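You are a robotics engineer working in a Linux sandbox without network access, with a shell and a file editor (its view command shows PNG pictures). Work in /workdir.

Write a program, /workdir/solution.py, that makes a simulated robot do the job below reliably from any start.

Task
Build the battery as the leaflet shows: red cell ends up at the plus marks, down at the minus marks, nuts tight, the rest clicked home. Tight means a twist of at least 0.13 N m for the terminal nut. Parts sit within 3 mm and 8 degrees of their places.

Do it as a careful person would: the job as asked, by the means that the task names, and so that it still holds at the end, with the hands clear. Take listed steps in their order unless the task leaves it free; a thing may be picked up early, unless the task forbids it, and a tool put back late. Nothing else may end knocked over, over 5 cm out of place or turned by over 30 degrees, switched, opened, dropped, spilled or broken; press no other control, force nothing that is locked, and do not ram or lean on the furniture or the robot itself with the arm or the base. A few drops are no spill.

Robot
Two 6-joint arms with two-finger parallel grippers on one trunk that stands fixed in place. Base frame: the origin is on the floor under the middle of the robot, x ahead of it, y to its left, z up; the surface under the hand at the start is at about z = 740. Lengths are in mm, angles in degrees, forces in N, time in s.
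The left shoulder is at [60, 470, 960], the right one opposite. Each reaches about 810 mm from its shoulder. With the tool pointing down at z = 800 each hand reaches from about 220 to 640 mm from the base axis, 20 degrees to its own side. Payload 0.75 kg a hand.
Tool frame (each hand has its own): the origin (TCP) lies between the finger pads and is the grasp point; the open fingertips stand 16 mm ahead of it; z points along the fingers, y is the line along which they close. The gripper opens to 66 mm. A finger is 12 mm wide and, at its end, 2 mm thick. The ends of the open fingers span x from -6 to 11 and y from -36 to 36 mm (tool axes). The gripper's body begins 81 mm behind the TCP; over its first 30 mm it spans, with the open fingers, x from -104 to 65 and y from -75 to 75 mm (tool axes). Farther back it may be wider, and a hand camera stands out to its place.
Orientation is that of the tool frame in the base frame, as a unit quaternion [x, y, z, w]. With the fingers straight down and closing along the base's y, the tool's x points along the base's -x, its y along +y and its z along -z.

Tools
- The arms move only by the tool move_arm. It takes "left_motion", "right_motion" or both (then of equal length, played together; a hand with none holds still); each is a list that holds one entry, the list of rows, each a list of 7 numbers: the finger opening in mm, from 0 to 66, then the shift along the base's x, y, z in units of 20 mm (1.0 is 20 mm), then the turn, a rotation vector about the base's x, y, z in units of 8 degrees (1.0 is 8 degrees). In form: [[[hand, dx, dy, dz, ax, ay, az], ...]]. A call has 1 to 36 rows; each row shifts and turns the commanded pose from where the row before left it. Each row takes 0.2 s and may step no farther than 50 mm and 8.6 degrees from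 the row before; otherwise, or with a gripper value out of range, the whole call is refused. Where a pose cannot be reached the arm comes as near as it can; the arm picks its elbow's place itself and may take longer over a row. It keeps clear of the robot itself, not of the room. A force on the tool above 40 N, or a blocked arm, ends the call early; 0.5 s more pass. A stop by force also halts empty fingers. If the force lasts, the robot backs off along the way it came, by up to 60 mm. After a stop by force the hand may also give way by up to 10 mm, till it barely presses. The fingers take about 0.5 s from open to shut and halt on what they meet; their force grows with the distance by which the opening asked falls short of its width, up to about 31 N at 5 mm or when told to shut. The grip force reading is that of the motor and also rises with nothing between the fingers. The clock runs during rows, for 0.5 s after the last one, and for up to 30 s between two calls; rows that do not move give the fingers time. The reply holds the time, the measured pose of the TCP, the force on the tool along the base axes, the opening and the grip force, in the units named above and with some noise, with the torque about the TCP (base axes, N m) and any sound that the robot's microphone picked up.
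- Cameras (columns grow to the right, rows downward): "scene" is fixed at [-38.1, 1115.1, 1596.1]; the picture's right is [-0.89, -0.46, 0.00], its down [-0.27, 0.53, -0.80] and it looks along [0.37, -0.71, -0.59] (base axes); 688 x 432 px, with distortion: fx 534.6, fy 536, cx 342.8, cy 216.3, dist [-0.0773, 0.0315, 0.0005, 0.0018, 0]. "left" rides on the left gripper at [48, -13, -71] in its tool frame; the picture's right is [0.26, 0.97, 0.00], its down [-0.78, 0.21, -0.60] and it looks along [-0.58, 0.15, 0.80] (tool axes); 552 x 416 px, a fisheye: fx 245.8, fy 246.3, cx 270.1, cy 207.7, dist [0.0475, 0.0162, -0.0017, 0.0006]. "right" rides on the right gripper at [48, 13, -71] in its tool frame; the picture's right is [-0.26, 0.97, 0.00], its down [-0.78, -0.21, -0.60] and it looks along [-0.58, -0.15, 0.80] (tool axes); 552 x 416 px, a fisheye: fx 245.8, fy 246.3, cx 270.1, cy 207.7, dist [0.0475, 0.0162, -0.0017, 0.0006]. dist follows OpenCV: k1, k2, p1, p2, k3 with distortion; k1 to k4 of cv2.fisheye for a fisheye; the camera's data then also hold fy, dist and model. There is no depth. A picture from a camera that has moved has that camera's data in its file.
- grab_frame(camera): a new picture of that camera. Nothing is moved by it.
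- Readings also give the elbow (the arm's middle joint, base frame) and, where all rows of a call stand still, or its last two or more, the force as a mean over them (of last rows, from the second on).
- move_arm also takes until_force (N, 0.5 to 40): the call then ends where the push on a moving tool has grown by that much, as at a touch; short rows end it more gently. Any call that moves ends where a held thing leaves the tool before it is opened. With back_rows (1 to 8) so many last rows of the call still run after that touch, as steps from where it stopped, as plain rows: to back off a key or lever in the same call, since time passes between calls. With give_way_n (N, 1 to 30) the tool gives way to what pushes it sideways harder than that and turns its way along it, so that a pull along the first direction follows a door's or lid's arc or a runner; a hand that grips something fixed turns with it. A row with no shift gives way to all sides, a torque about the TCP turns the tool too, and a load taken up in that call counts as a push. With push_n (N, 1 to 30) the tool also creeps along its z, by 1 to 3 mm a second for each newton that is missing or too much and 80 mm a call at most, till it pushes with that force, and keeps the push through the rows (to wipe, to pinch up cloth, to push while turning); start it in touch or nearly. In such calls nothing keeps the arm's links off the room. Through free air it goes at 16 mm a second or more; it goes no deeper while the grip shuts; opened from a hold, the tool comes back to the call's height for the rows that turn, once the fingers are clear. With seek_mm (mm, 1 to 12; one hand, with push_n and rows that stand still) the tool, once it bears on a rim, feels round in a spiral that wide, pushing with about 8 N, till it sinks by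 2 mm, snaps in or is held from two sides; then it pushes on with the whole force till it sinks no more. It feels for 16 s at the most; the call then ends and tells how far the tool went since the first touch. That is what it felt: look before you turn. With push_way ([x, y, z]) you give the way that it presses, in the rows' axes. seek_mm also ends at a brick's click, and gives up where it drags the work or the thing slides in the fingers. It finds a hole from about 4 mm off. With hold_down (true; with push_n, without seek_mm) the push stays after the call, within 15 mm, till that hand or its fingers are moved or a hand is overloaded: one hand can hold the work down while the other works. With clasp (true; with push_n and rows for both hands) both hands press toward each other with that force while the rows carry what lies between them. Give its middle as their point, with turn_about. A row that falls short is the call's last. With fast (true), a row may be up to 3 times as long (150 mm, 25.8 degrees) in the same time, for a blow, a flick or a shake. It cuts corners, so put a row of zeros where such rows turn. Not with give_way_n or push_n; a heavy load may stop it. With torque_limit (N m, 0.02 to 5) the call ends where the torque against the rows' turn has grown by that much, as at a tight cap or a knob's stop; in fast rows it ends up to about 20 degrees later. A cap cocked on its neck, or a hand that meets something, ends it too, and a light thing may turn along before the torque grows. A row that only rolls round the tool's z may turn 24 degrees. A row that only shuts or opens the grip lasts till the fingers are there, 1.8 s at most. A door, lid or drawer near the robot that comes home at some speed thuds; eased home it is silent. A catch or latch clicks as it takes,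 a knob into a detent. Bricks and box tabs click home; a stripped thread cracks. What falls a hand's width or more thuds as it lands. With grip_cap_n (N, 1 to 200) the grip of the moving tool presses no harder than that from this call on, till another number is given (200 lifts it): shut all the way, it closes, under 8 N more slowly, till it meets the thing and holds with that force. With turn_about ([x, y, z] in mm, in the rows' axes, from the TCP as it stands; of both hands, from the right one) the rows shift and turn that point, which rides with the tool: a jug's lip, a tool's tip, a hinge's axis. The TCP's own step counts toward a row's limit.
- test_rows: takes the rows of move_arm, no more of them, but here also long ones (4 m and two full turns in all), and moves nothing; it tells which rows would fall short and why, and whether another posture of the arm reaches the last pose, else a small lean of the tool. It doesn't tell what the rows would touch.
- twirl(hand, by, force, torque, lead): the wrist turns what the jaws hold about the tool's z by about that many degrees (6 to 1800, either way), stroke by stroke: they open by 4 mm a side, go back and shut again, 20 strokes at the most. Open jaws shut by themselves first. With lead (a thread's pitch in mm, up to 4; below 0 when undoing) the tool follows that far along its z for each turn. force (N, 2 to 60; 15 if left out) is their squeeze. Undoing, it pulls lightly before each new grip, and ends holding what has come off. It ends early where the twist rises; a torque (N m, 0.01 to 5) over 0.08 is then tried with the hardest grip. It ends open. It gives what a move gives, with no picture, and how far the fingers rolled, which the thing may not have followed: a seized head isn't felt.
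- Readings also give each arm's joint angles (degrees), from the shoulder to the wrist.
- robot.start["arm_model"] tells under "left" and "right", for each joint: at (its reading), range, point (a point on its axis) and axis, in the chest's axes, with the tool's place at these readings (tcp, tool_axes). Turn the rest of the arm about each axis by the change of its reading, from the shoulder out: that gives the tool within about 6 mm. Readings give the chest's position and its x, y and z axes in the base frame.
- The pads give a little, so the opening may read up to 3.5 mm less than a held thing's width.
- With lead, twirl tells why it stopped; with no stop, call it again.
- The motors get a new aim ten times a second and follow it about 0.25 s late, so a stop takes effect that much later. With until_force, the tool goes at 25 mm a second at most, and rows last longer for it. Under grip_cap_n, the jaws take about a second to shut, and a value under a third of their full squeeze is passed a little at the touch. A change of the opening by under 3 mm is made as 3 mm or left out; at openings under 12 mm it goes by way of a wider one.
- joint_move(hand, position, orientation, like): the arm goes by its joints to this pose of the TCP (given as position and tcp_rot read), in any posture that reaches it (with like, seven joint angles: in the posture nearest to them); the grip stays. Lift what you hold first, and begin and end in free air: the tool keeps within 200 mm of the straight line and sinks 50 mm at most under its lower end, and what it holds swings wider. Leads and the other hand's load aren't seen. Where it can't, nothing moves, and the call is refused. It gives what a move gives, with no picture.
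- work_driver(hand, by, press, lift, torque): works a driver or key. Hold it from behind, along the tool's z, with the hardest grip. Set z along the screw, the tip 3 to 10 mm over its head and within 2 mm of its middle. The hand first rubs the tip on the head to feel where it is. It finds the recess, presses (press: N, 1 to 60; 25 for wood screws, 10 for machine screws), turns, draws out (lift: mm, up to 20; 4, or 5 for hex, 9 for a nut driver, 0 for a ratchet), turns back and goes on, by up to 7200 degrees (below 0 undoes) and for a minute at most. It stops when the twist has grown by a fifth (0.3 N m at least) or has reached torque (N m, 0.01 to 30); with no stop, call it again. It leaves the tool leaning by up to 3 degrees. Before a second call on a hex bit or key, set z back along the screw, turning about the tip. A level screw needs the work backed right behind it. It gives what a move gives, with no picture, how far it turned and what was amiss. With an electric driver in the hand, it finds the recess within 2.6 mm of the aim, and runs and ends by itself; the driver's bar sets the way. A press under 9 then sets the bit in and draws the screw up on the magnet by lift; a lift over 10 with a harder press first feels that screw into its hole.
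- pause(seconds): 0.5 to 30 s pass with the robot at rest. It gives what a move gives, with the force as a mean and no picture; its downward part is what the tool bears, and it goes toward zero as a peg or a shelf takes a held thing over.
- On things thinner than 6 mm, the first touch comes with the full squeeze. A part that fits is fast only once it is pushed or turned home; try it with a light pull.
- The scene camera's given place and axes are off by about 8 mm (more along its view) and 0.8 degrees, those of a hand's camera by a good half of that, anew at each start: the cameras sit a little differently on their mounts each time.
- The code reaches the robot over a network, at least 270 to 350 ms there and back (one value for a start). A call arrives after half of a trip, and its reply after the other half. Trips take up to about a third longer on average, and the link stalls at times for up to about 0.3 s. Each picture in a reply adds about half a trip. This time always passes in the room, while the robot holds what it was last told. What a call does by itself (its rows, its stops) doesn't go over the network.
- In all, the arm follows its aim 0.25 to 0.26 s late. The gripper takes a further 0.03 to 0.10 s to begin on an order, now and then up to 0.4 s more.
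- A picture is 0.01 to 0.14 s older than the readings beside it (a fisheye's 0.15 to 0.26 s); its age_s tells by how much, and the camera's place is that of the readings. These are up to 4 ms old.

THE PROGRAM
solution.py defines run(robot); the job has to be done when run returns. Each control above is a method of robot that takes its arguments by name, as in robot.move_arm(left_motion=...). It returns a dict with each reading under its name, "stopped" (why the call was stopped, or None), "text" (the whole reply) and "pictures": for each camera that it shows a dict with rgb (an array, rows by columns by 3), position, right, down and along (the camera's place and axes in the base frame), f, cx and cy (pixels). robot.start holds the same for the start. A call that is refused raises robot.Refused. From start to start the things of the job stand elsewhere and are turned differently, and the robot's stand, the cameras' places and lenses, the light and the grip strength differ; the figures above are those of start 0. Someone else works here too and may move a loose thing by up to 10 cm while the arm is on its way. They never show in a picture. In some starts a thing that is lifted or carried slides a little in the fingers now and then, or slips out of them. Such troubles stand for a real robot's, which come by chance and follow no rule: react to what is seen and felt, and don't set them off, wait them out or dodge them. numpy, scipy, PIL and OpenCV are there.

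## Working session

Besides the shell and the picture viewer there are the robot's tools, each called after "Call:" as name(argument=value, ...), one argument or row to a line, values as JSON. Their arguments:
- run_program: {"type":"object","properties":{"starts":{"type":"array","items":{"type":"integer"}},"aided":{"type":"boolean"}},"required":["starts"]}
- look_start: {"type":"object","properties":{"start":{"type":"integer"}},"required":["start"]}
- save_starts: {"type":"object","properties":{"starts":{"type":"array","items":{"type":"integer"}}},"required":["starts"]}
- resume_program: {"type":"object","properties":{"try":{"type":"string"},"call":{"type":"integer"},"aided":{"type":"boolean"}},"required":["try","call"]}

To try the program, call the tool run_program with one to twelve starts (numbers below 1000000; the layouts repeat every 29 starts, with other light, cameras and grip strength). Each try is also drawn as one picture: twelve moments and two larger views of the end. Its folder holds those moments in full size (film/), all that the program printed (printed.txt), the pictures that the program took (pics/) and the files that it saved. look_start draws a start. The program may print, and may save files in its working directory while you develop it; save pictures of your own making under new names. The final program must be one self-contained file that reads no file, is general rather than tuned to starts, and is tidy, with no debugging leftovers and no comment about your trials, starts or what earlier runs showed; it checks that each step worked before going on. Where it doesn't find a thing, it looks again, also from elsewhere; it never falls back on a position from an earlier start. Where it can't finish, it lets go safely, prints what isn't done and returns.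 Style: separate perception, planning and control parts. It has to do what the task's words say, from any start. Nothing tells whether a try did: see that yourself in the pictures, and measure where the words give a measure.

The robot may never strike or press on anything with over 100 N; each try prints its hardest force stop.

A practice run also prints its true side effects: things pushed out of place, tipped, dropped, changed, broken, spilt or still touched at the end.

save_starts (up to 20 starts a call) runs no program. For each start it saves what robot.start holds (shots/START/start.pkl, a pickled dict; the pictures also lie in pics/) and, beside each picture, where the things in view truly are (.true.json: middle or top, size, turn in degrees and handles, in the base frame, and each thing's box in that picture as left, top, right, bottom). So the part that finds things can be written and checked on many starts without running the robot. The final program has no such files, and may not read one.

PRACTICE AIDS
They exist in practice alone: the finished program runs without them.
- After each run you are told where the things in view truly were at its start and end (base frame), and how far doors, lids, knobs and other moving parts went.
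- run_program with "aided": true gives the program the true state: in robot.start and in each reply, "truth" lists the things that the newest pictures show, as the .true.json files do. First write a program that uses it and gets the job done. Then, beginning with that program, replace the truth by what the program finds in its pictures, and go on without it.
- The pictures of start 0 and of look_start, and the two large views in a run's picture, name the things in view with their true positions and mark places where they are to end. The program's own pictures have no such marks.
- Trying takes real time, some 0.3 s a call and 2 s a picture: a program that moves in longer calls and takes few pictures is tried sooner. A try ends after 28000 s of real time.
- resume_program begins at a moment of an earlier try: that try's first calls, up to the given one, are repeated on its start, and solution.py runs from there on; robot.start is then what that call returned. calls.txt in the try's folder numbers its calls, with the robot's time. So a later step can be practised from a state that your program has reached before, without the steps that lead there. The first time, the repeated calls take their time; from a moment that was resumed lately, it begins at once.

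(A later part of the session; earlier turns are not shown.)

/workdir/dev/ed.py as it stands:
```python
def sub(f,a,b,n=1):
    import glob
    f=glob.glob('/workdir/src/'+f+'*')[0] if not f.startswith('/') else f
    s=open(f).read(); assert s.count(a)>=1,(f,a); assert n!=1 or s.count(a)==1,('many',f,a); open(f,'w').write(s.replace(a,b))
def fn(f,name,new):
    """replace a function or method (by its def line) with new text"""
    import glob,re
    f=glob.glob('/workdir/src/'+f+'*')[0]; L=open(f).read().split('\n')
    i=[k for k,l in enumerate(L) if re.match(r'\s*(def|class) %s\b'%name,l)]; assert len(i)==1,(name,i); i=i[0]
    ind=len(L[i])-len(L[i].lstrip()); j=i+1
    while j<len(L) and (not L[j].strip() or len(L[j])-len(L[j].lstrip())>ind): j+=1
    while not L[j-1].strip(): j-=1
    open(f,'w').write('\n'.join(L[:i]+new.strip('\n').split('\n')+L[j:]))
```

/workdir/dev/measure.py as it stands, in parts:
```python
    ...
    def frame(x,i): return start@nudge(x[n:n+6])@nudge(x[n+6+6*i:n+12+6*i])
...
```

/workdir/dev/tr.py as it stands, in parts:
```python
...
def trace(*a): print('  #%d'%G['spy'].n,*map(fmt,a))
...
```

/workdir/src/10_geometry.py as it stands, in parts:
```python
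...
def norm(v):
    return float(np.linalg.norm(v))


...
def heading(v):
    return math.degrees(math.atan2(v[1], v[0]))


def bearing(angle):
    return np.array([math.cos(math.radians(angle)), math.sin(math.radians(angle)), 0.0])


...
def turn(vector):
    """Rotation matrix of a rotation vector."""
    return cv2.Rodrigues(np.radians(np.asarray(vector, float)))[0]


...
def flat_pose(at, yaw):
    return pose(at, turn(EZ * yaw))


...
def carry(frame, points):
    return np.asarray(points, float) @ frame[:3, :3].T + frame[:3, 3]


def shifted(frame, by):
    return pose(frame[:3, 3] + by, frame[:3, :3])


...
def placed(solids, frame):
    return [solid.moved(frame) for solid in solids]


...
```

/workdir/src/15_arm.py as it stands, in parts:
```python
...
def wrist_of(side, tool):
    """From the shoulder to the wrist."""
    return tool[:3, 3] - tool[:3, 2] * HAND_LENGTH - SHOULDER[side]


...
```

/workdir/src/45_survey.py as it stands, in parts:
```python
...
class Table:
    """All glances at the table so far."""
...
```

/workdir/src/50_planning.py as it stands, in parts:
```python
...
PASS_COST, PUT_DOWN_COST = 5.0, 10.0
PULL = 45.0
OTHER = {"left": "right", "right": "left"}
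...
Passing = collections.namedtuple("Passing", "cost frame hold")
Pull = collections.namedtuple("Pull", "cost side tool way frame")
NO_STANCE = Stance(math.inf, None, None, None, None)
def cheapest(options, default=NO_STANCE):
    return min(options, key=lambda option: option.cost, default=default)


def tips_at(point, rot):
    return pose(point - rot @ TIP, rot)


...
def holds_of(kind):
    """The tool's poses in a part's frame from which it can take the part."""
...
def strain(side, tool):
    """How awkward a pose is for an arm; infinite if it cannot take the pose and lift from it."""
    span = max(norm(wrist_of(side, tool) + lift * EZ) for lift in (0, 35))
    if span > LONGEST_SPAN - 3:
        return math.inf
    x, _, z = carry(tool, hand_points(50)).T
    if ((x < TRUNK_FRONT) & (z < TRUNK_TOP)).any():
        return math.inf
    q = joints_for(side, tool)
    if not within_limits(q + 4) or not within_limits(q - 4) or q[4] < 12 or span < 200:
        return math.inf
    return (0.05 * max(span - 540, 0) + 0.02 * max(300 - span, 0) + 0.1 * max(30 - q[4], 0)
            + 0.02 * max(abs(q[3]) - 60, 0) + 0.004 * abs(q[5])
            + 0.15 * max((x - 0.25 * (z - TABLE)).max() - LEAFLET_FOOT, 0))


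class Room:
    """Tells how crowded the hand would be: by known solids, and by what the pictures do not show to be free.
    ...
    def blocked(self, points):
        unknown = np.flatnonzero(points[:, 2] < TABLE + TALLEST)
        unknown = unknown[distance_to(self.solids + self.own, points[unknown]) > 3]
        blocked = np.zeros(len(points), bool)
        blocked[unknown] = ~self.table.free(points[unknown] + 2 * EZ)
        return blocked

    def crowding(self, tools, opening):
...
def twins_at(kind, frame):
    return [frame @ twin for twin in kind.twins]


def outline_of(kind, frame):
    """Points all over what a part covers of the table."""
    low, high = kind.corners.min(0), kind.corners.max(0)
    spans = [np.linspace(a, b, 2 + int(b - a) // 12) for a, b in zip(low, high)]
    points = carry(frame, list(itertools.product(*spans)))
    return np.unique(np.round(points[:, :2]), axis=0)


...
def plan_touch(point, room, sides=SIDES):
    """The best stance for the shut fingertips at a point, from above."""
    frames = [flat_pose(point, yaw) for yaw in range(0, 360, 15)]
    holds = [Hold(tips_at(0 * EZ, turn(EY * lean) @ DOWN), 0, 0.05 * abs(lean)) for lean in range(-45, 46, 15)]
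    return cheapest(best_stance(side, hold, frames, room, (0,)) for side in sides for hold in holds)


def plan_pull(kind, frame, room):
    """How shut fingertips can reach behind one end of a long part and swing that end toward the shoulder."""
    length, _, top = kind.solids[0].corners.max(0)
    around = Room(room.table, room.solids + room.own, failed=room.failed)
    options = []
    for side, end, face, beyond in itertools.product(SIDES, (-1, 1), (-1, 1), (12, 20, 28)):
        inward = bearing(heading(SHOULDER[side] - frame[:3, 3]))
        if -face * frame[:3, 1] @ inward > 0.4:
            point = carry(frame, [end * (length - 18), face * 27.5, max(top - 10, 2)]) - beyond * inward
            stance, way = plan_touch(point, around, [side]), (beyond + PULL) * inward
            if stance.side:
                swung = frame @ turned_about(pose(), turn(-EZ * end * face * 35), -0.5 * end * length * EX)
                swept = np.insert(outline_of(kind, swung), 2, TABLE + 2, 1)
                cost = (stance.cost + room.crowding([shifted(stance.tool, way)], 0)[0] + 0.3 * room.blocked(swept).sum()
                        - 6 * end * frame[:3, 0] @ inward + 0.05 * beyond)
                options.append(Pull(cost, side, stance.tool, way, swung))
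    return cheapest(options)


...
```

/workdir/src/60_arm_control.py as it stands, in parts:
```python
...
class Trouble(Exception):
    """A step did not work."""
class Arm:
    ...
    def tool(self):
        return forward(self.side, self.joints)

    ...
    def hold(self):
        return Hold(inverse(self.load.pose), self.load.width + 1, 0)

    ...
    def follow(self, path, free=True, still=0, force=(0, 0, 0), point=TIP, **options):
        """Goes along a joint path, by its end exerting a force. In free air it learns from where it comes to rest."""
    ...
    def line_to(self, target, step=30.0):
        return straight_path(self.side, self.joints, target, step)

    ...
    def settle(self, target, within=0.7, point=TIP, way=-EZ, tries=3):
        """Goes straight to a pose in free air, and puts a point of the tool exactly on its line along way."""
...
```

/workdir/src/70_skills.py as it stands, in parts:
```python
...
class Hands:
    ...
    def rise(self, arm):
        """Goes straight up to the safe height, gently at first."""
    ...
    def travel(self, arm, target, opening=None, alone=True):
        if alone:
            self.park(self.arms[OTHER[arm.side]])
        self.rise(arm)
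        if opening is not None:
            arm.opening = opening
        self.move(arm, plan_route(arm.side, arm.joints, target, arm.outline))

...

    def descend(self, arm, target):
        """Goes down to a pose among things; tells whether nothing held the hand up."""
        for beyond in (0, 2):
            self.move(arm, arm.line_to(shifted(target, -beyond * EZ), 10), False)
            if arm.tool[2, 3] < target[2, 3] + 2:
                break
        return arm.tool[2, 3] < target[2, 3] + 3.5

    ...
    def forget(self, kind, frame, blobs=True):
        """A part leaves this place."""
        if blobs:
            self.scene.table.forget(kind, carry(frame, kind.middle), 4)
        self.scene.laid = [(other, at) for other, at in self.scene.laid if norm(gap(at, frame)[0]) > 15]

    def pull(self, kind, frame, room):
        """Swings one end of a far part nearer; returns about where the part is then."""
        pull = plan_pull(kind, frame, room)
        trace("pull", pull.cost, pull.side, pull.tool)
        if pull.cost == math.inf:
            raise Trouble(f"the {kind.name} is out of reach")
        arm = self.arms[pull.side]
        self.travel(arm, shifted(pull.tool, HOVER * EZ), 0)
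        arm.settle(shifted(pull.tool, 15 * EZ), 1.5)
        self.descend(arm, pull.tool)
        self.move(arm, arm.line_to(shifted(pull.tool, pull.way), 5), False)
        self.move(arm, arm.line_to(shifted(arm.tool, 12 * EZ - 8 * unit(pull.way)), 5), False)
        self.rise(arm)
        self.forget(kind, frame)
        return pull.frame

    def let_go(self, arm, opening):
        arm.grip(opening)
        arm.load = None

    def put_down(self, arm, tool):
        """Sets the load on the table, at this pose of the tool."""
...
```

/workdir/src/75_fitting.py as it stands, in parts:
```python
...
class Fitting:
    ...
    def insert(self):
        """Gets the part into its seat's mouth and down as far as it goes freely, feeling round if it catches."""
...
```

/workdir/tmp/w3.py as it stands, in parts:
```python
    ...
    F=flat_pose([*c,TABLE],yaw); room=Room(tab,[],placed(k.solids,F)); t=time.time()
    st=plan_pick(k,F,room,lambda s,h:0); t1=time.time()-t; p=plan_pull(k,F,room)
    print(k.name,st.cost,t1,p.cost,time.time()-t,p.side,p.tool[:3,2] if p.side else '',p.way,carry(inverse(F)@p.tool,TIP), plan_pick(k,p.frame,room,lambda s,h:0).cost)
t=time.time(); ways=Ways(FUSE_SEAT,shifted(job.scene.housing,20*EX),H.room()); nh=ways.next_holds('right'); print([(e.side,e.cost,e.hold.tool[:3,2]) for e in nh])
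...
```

```bash
cd /workdir; cat > tmp/w4.py <<'EOF'
import sys; sys.path.insert(0,'/workdir/dev')
from tr import *
tab=Table(); tab.free=lambda p: np.ones(len(p),bool)
for k,c,yaw in ((COVER,(653,-70),63+34),(SPACER,(619,24),-58-38.6)):
    F=flat_pose([*c,TABLE],yaw); side='right' if c[1]<0 else 'left'; inward=bearing(heading(SHOULDER[side]-F[:3,3])); top=k.solids[0].corners[:,2].max()
    room=Room(tab,placed(k.solids,F))
    for end in (-1,1):
      face=-np.sign(F[:3,1]@inward)
      for beyond in (8,12,20,28):
        p=carry(F,[end*38,face*27.5,max(top-10,2)])-beyond*inward; out=[]
        for lean in (-45,45,-52,52):
            T=flat_pose(p,heading(inward)+(180 if lean<0 else 0))@tips_at(0*EZ,turn(EY*lean)@DOWN)
            out.append('%.0f %.1f %.1f'%(norm(wrist_of(side,T)),strain(side,T),room.crowding([T],0)[0]))
        print(k.name,end,beyond,'r %.0f'%norm((p-SHOULDER[side])[:2]),out)
EOF
python3 tmp/w4.py
```

```text
cover -1 8 r 732 ['584 inf inf', '579 inf inf', '568 inf inf', '565 inf inf']
cover -1 12 r 736 ['588 inf inf', '583 inf inf', '572 inf inf', '569 inf inf']
cover -1 20 r 744 ['596 inf inf', '591 inf inf', '580 inf inf', '576 inf inf']
cover -1 28 r 752 ['604 inf 1.3', '599 inf inf', '588 inf inf', '584 inf inf']
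cover 1 8 r 765 ['617 inf inf', '612 inf inf', '601 inf inf', '597 inf inf']
cover 1 12 r 769 ['621 inf inf', '616 inf inf', '605 inf inf', '601 inf inf']
cover 1 20 r 777 ['629 inf inf', '624 inf inf', '613 inf inf', '609 inf inf']
cover 1 28 r 785 ['637 inf inf', '632 inf inf', '621 inf inf', '617 inf inf']
spacer -1 8 r 728 ['582 inf inf', '577 inf inf', '567 inf inf', '563 inf inf']
spacer -1 12 r 732 ['586 inf inf', '581 inf inf', '571 inf inf', '567 inf inf']
spacer -1 20 r 740 ['594 inf 1.7', '589 inf inf', '578 inf inf', '575 inf inf']
spacer -1 28 r 748 ['602 inf 1.7', '597 inf inf', '586 inf inf', '583 inf inf']
spacer 1 8 r 767 ['620 inf inf', '615 inf inf', '605 inf inf', '601 inf inf']
spacer 1 12 r 771 ['624 inf inf', '619 inf inf', '609 inf inf', '605 inf inf']
spacer 1 20 r 779 ['632 inf 1.7', '627 inf inf', '617 inf inf', '613 inf inf']
spacer 1 28 r 787 ['640 inf 2.0', '635 inf inf', '625 inf inf', '621 inf inf']
```

```bash
cd /workdir/dev; python3 - <<'EOF'
from ed import *
sub('50','not within_limits(q + 4) or not within_limits(q - 4) or','not within_limits(q, JOINT_MARGIN) or')
sub('50','PULL = 45.0','JOINT_MARGIN = np.array([4, 2.5, 4, 4, 4, 4])')
fn('15','within_limits','''
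def within_limits(q, margin):
    return bool(((q > JOINT_LOW + margin) & (q < JOINT_HIGH - margin)).all())
''')
fn('50','plan_pull','''
def plan_pull(kind, frame, room):
    """Where shut fingertips can press on a long part that is out of reach, and which way they slide it."""
    top = kind.solids[0].corners[:, 2].max()
    stance = cheapest(plan_touch(carry(frame, [x, y, top + 4]), room) for x in (-40, -14, 14, 40) for y in (-12.85, 12.85))
    if not stance.side:
        return stance
    side, outline, options = stance.side, np.insert(outline_of(kind, frame), 2, TABLE + 2, 1), []
    for angle, length in itertools.product(range(-60, 61, 20), (40, 60, 80, 100)):
        way = length * bearing(heading(SHOULDER[side] - frame[:3, 3]) + angle)
        tools = [twin @ hold.tool for twin in twins_at(kind, shifted(frame, way)) for hold in holds_of(kind)]
        far = norm((frame[:3, 3] + way - SHOULDER[side])[:2]) - 600
        cost = min([strain(side, tool) for tool in tools if tool[2, 2] < -0.75] + [5 + 0.05 * far])
        cost += sum(0.2 * room.blocked(outline + share * way).sum() for share in (0.4, 0.8, 1.2))
        cost += room.crowding([shifted(stance.tool, way)], 0)[0] + 0.02 * length
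        options.append(Pull(cost, side, shifted(stance.tool, -4 * EZ), way))
    return cheapest(options)
''')
sub('50','"cost side tool way frame"','"cost side tool way"')
fn('70','pull','''
    def pull(self, kind, frame, room):
        """Slides a far part nearer with the fingertips; returns about where it is then."""
        pull = plan_pull(kind, frame, room)
        trace("pull", pull.cost, pull.side, pull.tool, pull[-1])
        if pull.cost == math.inf:
            raise Trouble(f"the {kind.name} is out of reach")
        arm = self.arms[pull.side]
        self.failed.append(pull.tool)
        self.travel(arm, shifted(pull.tool, HOVER * EZ), 0)
        arm.settle(shifted(pull.tool, 10 * EZ), 1.5)
        in_hole = self.descend(arm, shifted(pull.tool, -4 * EZ), 1.0)
        force = (0 if in_hole else -4) * EZ
        arm.follow([arm.joints] * 2, False, 1, force)
        trace("pressed", in_hole, gap(pull.tool, arm.tool)[0], arm.force)
        arm.follow(arm.line_to(shifted(arm.tool, pull.way), 5), False, 0, force)
        trace("pulled", gap(pull.tool, arm.tool)[0], arm.force)
        self.rise(arm)
        self.forget(kind, frame)
        return shifted(frame, pull.way)
''')
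sub('70','def descend(self, arm, target):','def descend(self, arm, target, within=3.5):')
sub('70','return arm.tool[2, 3] < target[2, 3] + 3.5','return arm.tool[2, 3] < target[2, 3] + within')
EOF
cd ..; sed -i "s/, plan_pick(k,p.frame,room,lambda s,h:0).cost)/, plan_pick(k,shifted(F,p.way),Room(tab,[]),lambda s,h:0).cost)/" tmp/w3.py; python3 tmp/w3.py
```

```text
cover inf 0.03974580764770508 3.105282113322073 0.13427972793579102 right [ 0.43  0.25 -0.87] [-97.03 -24.19   0.  ] [-40.    12.85  30.  ] 3.268075286322443
cover inf 0.03332376480102539 4.616058258588249 0.12647104263305664 right [ 0.43  0.25 -0.87] [-99.46 -10.35   0.  ] [-40.    12.85  30.  ] 3.7647226937649827
spacer inf 0.04168558120727539 2.3946565733231946 0.14196133613586426 left [ 0.43 -0.25 -0.87] [-94.79  31.87   0.  ] [-40.   -12.85   7.  ] 2.966775738879527
spacer inf 0.036364078521728516 1.9879208162829058 0.16789984703063965 left [ 0.43 -0.25 -0.87] [-45.68  65.67   0.  ] [-40.    12.85   7.  ] 2.2239825152595545
[('right', np.float64(4.808550369285075), array([-0.64,  0.  , -0.77])), ('right', np.float64(4.984815736056449), array([-0.71,  0.  , -0.71])), ('right', np.float64(5.030858479558686), array([ 0.64,  0.  , -0.77])), ('right', np.float64(5.264251244682054), array([-0.77,  0.  , -0.64])), ('right', np.float64(5.38586715075435), array([ 0.71,  0.  , -0.71])), ('right', np.float64(5.7047227681837), array([ 0.77,  0.  , -0.64]))]
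5.748839733465622 [[   0.     -0.87    0.5   477.82]
 [   0.      0.5     0.87 -473.77]
 [  -1.      0.      0.    744.5 ]
 [   0.      0.      0.      1.  ]] 0.4388618469238281
11 look board 0.94 -> 0.99 71 {'any': 1.0, 'bright': 1.0, 'green': 0.95} err [-4.4 -0.1 -1.5] tilt 0/0 yaw -0.1
12 again board 0.85 -> 0.90 66 {'any': 1.0, 'bright': 1.0, 'green': 0.6666666666666666} err [-6.0 -0.2 -1.6] tilt 0/0 yaw -0.2
13 hover board 0.98 -> 1.00 72 {'any': 1.0, 'bright': 1.0, 'green': 1.0} err [-3.7 -0.0 0.1] tilt 1/0 yaw -0.2
14 held board 0.33 -> 1.00 55 {'any': 1.0, 'bright': 1.0, 'green': 1.0} err [-5.1 0.5 -0.2] tilt 1/1 yaw 0.0
17 held board 0.45 -> 1.00 55 {'any': 1.0, 'bright': 1.0, 'green': 1.0} err [-4.0 -0.0 -1.3] tilt 1/1 yaw -0.3
25 look cap 1.00 -> 1.00 55 {'red': 1.0} err [-4.4 0.8 3.2] tilt 1/0 yaw -0.0
26 again cap 0.93 -> 1.00 57 {'red': 1.0} err [-2.7 0.5 2.1] tilt 1/0 yaw 0.1
28 held cap 0.93 -> 1.00 42 {'red': 1.0} err [-5.0 0.2 -0.2] tilt 1/0 yaw 0.0
```

```bash
cd /workdir && ls && wc -l src/*.py dev/*.py && cat solution.py
```

```text
dev
pics
runs
shots
solution.py
src
start0
tmp
    15 src/00_head.py
   156 src/10_geometry.py
    93 src/15_arm.py
   390 src/20_vision.py
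    71 src/25_hand.py
   179 src/30_parts.py
    55 src/40_calibration.py
   101 src/45_survey.py
   111 src/48_scene.py
   271 src/50_planning.py
    90 src/55_layout.py
   205 src/60_arm_control.py
   309 src/70_skills.py
   116 src/75_fitting.py
   100 src/77_screwing.py
   274 src/80_job.py
    18 dev/cam.py
    13 dev/ed.py
    90 dev/ex.py
    50 dev/lib.py
    35 dev/measure.py
    12 dev/mont.py
   115 dev/tr.py
    52 dev/x.py
  2921 total
import sys; sys.path.insert(0,'/workdir/dev')
import tr
def run(robot): tr.whole(robot)
```

```bash
cd /workdir && cat dev/tr.py dev/lib.py dev/ed.py dev/log.sh
```

```text
"""development logging around the real program"""
from lib import *
import lib, copyreg, os, traceback
def extra(o):
    return [l for l in o['text'].split('\n') if not l.startswith(('left_','right_','chest','t:','left joints','right joints'))]
class Spy:
    def __init__(s,robot,n=0):
        s.r=robot; s.start=robot.start; s.Refused=robot.Refused; s.n=n; s.truth=robot.start.get('truth'); s.t=0
    def watch(s,truth):
        last=s.__dict__.setdefault('last',{}); job=G.get('job')
        if not job: return
        tips=[a.tool[:3,3] for a in job.arms.values()]
        for t in truth:
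            c=np.array(t['centre']); old=last.setdefault(t['name'],[])
            if s.n>1 and old and min(norm(c-o) for o in old)>6 and min(norm(c-p) for p in tips)>90 and norm((c-job.scene.housing[:3,3])[:2])>(0 if 'hous' in t['name'] else 90) and s.__dict__.get('seen_'+t['name'],0)>=(8 if t['name']=='battery cell' else 2 if ('nut' in t['name'] or 'disc' in t['name']) else 1):
                print('** #%d moved'%s.n,t['name'],c,t['yaw'],t['tilt'])
            if not old or min(norm(c-o) for o in old)>6: old.append(c); s.__dict__['seen_'+t['name']]=len(old)
    def __getattr__(s,name):
        if name.startswith('__'): raise AttributeError(name)
        f=getattr(s.r,name)
        def g(**k):
            o=f(**k); s.n+=1
            if o.get('truth'): s.truth=o['truth']; s.watch(o['truth'])
            if name=='grab_frame': s.last_pic=o['pictures']
            else:
                s.t=o.get('t',s.t)
                if extra(o) or o['stopped']: print('   #%d'%s.n,name,o.get('t'),[e[:110] for e in extra(o)] or o['stopped'])
            return o
        return g
G=dict(spy=None,shots=[])
NAMES=dict(housing='battery housing',cell='battery cell',spacer='cell spacer',disc='copper contact disc',nut='terminal nut',cover='battery cover',board='balance board',fuse='blade fuse',cap='socket cap')
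def fmt(a):
    if isinstance(a,np.ndarray): return '['+' '.join('%.1f'%x for x in a.ravel())+']'
    if isinstance(a,(float,np.floating)): return '%.1f'%a
    return str(a)
def trace(*a): print('  #%d'%G['spy'].n,*map(fmt,a))
def true_of(kind,frame):
    T=[t for t in G['spy'].truth or [] if NAMES[kind.name] in t['name']]
    if not T: return ''
    m=carry(frame,kind.middle); t=min(T,key=lambda t:norm(m-t['centre']))
    return 'err '+fmt(m-t['centre'])+' tilt %.0f/%s'%(angle_between(frame[:3,2],EZ),t['tilt'])+('' if kind.is_round else ' yaw %.1f'%wrap(heading(frame[:3,0])-t['yaw'],180))
def trace_fit(tag,kind,fit,view,arm=None,more=''):
    F=fit.pose if arm is None else arm.tool@fit.pose
    trace(tag,kind.name,'s%d'%(len(G['shots'])-1),'sup %.2f'%fit.support,fit.found,carry(F,kind.middle),true_of(kind,F),more)
    G['shots'][-1].setdefault('fits',[]).append((tag,kind.name,F,fit.support))
lib.trace=trace; lib.trace_fit=trace_fit
_look=Arm.look
def look(arm,*a,**k):
    v=_look(arm,*a,**k); r=G['spy']; p=dict(r.last_pic[arm.side]); p['rgb']=cv2.imencode('.jpg',p['rgb'],[1,97,cv2.IMWRITE_JPEG_SAMPLING_FACTOR,cv2.IMWRITE_JPEG_SAMPLING_FACTOR_444])[1]
    G['shots'].append(dict(tag='',side=arm.side,pic=p,tool=arm.tool,mount=arm.mount,mat=arm.mat,width=arm.width,motors=arm.motors,truth=r.truth,n=r.n,
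        load=arm.load and (arm.load.kind.name,arm.load.pose),fitted=[SEATS.index(s) for s in G['job'].scene.fitted],H=G['job'].scene.housing)); return v
Arm.look=look
KINDS={k.name:k for k in (HOUSING,)+LOOSE_KINDS}
def _kind(n): return KINDS[n]
def _seat(i): return SEATS[i]
def _none(): return None
copyreg.pickle(Kind,lambda k:(_kind,(k.name,))); copyreg.pickle(Seat,lambda s:(_seat,(SEATS.index(s),))); copyreg.pickle(Spy,lambda s:(_none,()))
def checkpoint(tag=''):
    job=G['job']; rig=job.hands.rig; reply=rig.reply; rig.reply={'text':''}
    import gzip
    with gzip.open('state_%d.pkl.gz'%G['spy'].n,'wb',1) as f: pickle.dump(job,f)
    rig.reply=reply; print('== checkpoint',G['spy'].n,tag,'t=%.0f'%G['spy'].t,'real %.0f'%(time.time()-G['t0']))
lib.checkpoint=checkpoint
def trace_trouble(t):
    tb=traceback.extract_tb(t.__traceback__); print('!! #%d'%G['spy'].n,type(t).__name__,t,'|',' '.join('%s:%d'%(f.name,f.lineno) for f in tb[1:]))
lib.trace_trouble=trace_trouble
def whole(robot,run=None,n=0):
    job=begin(robot,run,n)
    try:
        try:
            if run is None: job.build()
            else:
                if not job.scene.fitted: job.insist(job.place_housing); checkpoint('placed')
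                for seat in SEATS[len(job.scene.fitted):]:
                    job.set_in=job.fastened=False; job.insist(job.complete,seat); job.scene.fitted.append(seat); checkpoint(seat.name)
        except Trouble as t: print('!! giving up',t)
        job.stand_back(); print('RESULT',len(job.scene.fitted),'clicks',job.hands.rig.clicks,'cpu %.0f'%time.process_time())
    except Exception: traceback.print_exc(file=sys.stdout); print('RESULT crash')
    finally: finish()
def load_state(run,n):
    import gzip
    return pickle.load(gzip.open(_g.glob(f'/workdir/runs/{run}*/state_{n}.pkl.gz')[0]))
import glob as _g
def begin(robot,run=None,n=0):
    sys.stdout=open('log.txt','w',buffering=1); G['spy']=spy=Spy(robot,n); G['t0']=time.time()
    if run is None: job=Job(spy)
    else:
        job=load_state(run,n); job.hands.rig.robot=spy
    G['job']=job; return job
def finish():
    pickle.dump(G['shots'],open('shots.pkl','wb')); print('calls',G['spy'].n,'t',G['spy'].t,'real %.0f'%(time.time()-G['t0']))
def state(*names):
    G['spy'].grab_frame(camera='scene')
    for t in G['spy'].truth:
        if any(n in t['name'] for n in names): print('   truth',t['name'],t['centre'],t['yaw'],t['tilt'],t['foot_top_z'])
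def overlay(run,pick,cols=4,scale=2.5,size=90):
    S=shots(run,pick); ims=[]
    for i,s in zip(pick,S):
        v=s['view']; sets=[]; c=v.size/2; sc=Scene(); sc.fitted=[SEATS[k] for k in s['fitted']]
        for tag,name,F,sup in s.get('fits',[]):
            k=KINDS[name]; shape=sc.assembly_shape if name=='housing' else k.shape
            others=placed(KINDS[s['load'][0]].solids,s['tool']@s['load'][1]) if s['load'] and name=='housing' else ()
            e=visible_edges(v,shape,F,others); sets.append((v.project(carry(F,e.points)),(255,0,255) if name!='housing' else (0,0,255)))
            if name!='housing' or len(sets)==1: c=v.project(carry(F,k.middle))
        c=np.clip(c,size,np.maximum(v.size-size,size))
        ims.append(label(draw(v,sets,scale,(c[0]-size,c[1]-size,c[0]+size,c[1]+size)),'%d %s'%(i,[(f[0],f[1],round(f[3],2)) for f in s.get('fits',[])])))
    sheet(ims,cols)
_follow=Arm.follow
def follow(arm,path,free=True,*a,**k):
    q0=arm.joints; d=_follow(arm,path,free,*a,**k)
    if G.get('verbose'):
        T=forward(arm.side,path[-1]); s,w=gap(T,arm.tool)
        trace('     mv',arm.side[0],'free' if free else 'cont',len(path),'by',gap(forward(arm.side,q0),T)[0],'res',s,w,'dq',(arm.joints-path[-1])*10,'F',arm.force,'span %.0f'%norm(wrist_of(arm.side,T)))
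    return d
Arm.follow=follow
"""all of src/ in one namespace, for development"""
import glob as _g, pickle, json, time, sys
for _f in sorted(_g.glob('/workdir/src/*.py')):
    exec(compile(open(_f).read(),_f,'exec'))
np.set_printoptions(precision=2,suppress=True,linewidth=170)
def read_pose(o,h): return pose(o[h+'_position'],Rotation.from_quat(o[h+'_tcp_rot']).as_matrix())
def pic_pose(p):
    u,_,v=np.linalg.svd(np.column_stack([p['right'],p['down'],p['along']])); return pose(p['position'],u@v)
def draw(view,sets,scale=2,crop=None,gamma=.8):
    im=(255*np.clip(view.rgb/255,0,1)**gamma).astype(np.uint8)
    im=cv2.resize(im,None,fx=scale,fy=scale,interpolation=cv2.INTER_CUBIC)
    for uv,col in sets:
        for u in uv:
            if np.isfinite(u).all() and abs(u).max()<5000: cv2.circle(im,tuple(int(round(x)) for x in ((u+.5)*scale-.5)*8),9,col,-1,cv2.LINE_AA,3)
    if crop is not None:
        x0,y0,x1,y1=[int(c*scale) for c in crop]; im=im[max(y0,0):y1,max(x0,0):x1]
    return im
def sheet(ims,cols=2,out='/workdir/tmp/a.png'):
    h=max(i.shape[0] for i in ims); w=max(i.shape[1] for i in ims)
    W=np.zeros((h*((len(ims)+cols-1)//cols),w*min(cols,len(ims)),3),np.uint8)
    for k,i in enumerate(ims): W[k//cols*h:k//cols*h+i.shape[0],k%cols*w:k%cols*w+i.shape[1]]=i
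    cv2.imwrite(out,W[...,::-1])
PAL=[(220,0,0),(0,150,0),(0,0,230),(200,140,0),(170,0,200),(0,160,170),(90,90,90)]
def plot(series,w=320,h=300,title='',bold=None):
    """series: list of (x,y)"""
    im=np.full((h,w,3),255,np.uint8)
    X=np.concatenate([s[0] for s in series]); Y=np.concatenate([s[1] for s in series])
    x0,x1,y0,y1=np.nanmin(X),np.nanmax(X)+1e-6,np.nanmin(Y),np.nanmax(Y)+1e-6
    f=lambda x,y:(int(35+(x-x0)/(x1-x0)*(w-45)),int(h-20-(y-y0)/(y1-y0)*(h-40)))
    def ticks(a,b):
        st=min([s for s in (.1,.2,.5,1,2,5,10,20,50,100,200,500) if (b-a)/s<8] or [1000]); return np.arange(np.ceil(a/st)*st,b,st)
    for t in ticks(x0,x1): cv2.line(im,f(t,y0),f(t,y1),(220,220,220)); cv2.putText(im,'%g'%round(t,2),(f(t,y0)[0]-8,h-5),0,.38,(0,0,0))
    for t in ticks(y0,y1): cv2.line(im,f(x0,t),f(x1,t),(220,220,220)); cv2.putText(im,'%g'%round(t,2),(2,f(x0,t)[1]+4),0,.38,(0,0,0))
    for k,(x,y) in enumerate(series):
        P=[f(a,b) for a,b in zip(x,y) if np.isfinite(a+b)]
        cv2.polylines(im,[np.array(P)],False,PAL[k%7],2 if k==bold else 1,cv2.LINE_AA)
        for p in P: cv2.circle(im,p,2 if k==bold else 1,PAL[k%7],-1)
    cv2.putText(im,title,(40,12),0,.45,(0,0,0)); return im
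def shots(run,pick=None):
    S=pickle.load(open(sorted(_g.glob(f'/workdir/runs/{run}*/shots.pkl'))[0],'rb'))
    if pick is not None: S=[S[i] for i in pick]
    for s in S:
        if s['pic']['rgb'].ndim<3: s['pic']['rgb']=cv2.imdecode(s['pic']['rgb'],1)
        s['view']=View(s['pic'],s['tool']@s['mount'],s['mat'] if s['mat'] is not None else MAT_COLOUR,placed(finger_solids(s['width']),s['tool']),s['side'],s['motors'])
    return S
def label(im,t):
    im=im.copy(); cv2.putText(im,str(t),(4,14),0,.5,(255,0,255),1,cv2.LINE_AA); return im
def gallery(run,pick,cols=3,scale=1.1,crop=None):
    S=shots(run); I=[i for i,s in enumerate(S) if (i in pick if not isinstance(pick,str) else any(p in s['tag'] for p in pick.split('|')))]
    sheet([label(draw(S[i]['view'],[],scale,crop,1),'%d %s'%(i,S[i]['tag'])) for i in I],cols)
def sub(f,a,b,n=1):
    import glob
    f=glob.glob('/workdir/src/'+f+'*')[0] if not f.startswith('/') else f
    s=open(f).read(); assert s.count(a)>=1,(f,a); assert n!=1 or s.count(a)==1,('many',f,a); open(f,'w').write(s.replace(a,b))
def fn(f,name,new):
    """replace a function or method (by its def line) with new text"""
    import glob,re
    f=glob.glob('/workdir/src/'+f+'*')[0]; L=open(f).read().split('\n')
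    i=[k for k,l in enumerate(L) if re.match(r'\s*(def|class) %s\b'%name,l)]; assert len(i)==1,(name,i); i=i[0]
    ind=len(L[i])-len(L[i].lstrip()); j=i+1
    while j<len(L) and (not L[j].strip() or len(L[j])-len(L[j].lstrip())>ind): j+=1
    while not L[j-1].strip(): j-=1
    open(f,'w').write('\n'.join(L[:i]+new.strip('\n').split('\n')+L[j:]))
#!/bin/bash
# log.sh RUN [grep -v pattern]
cat /workdir/runs/$1*/log.txt | cut -c1-${W:-175} | grep -v "^  File\|^     *[~^a-z]\|^Traceback${2:+\|$2}"
```

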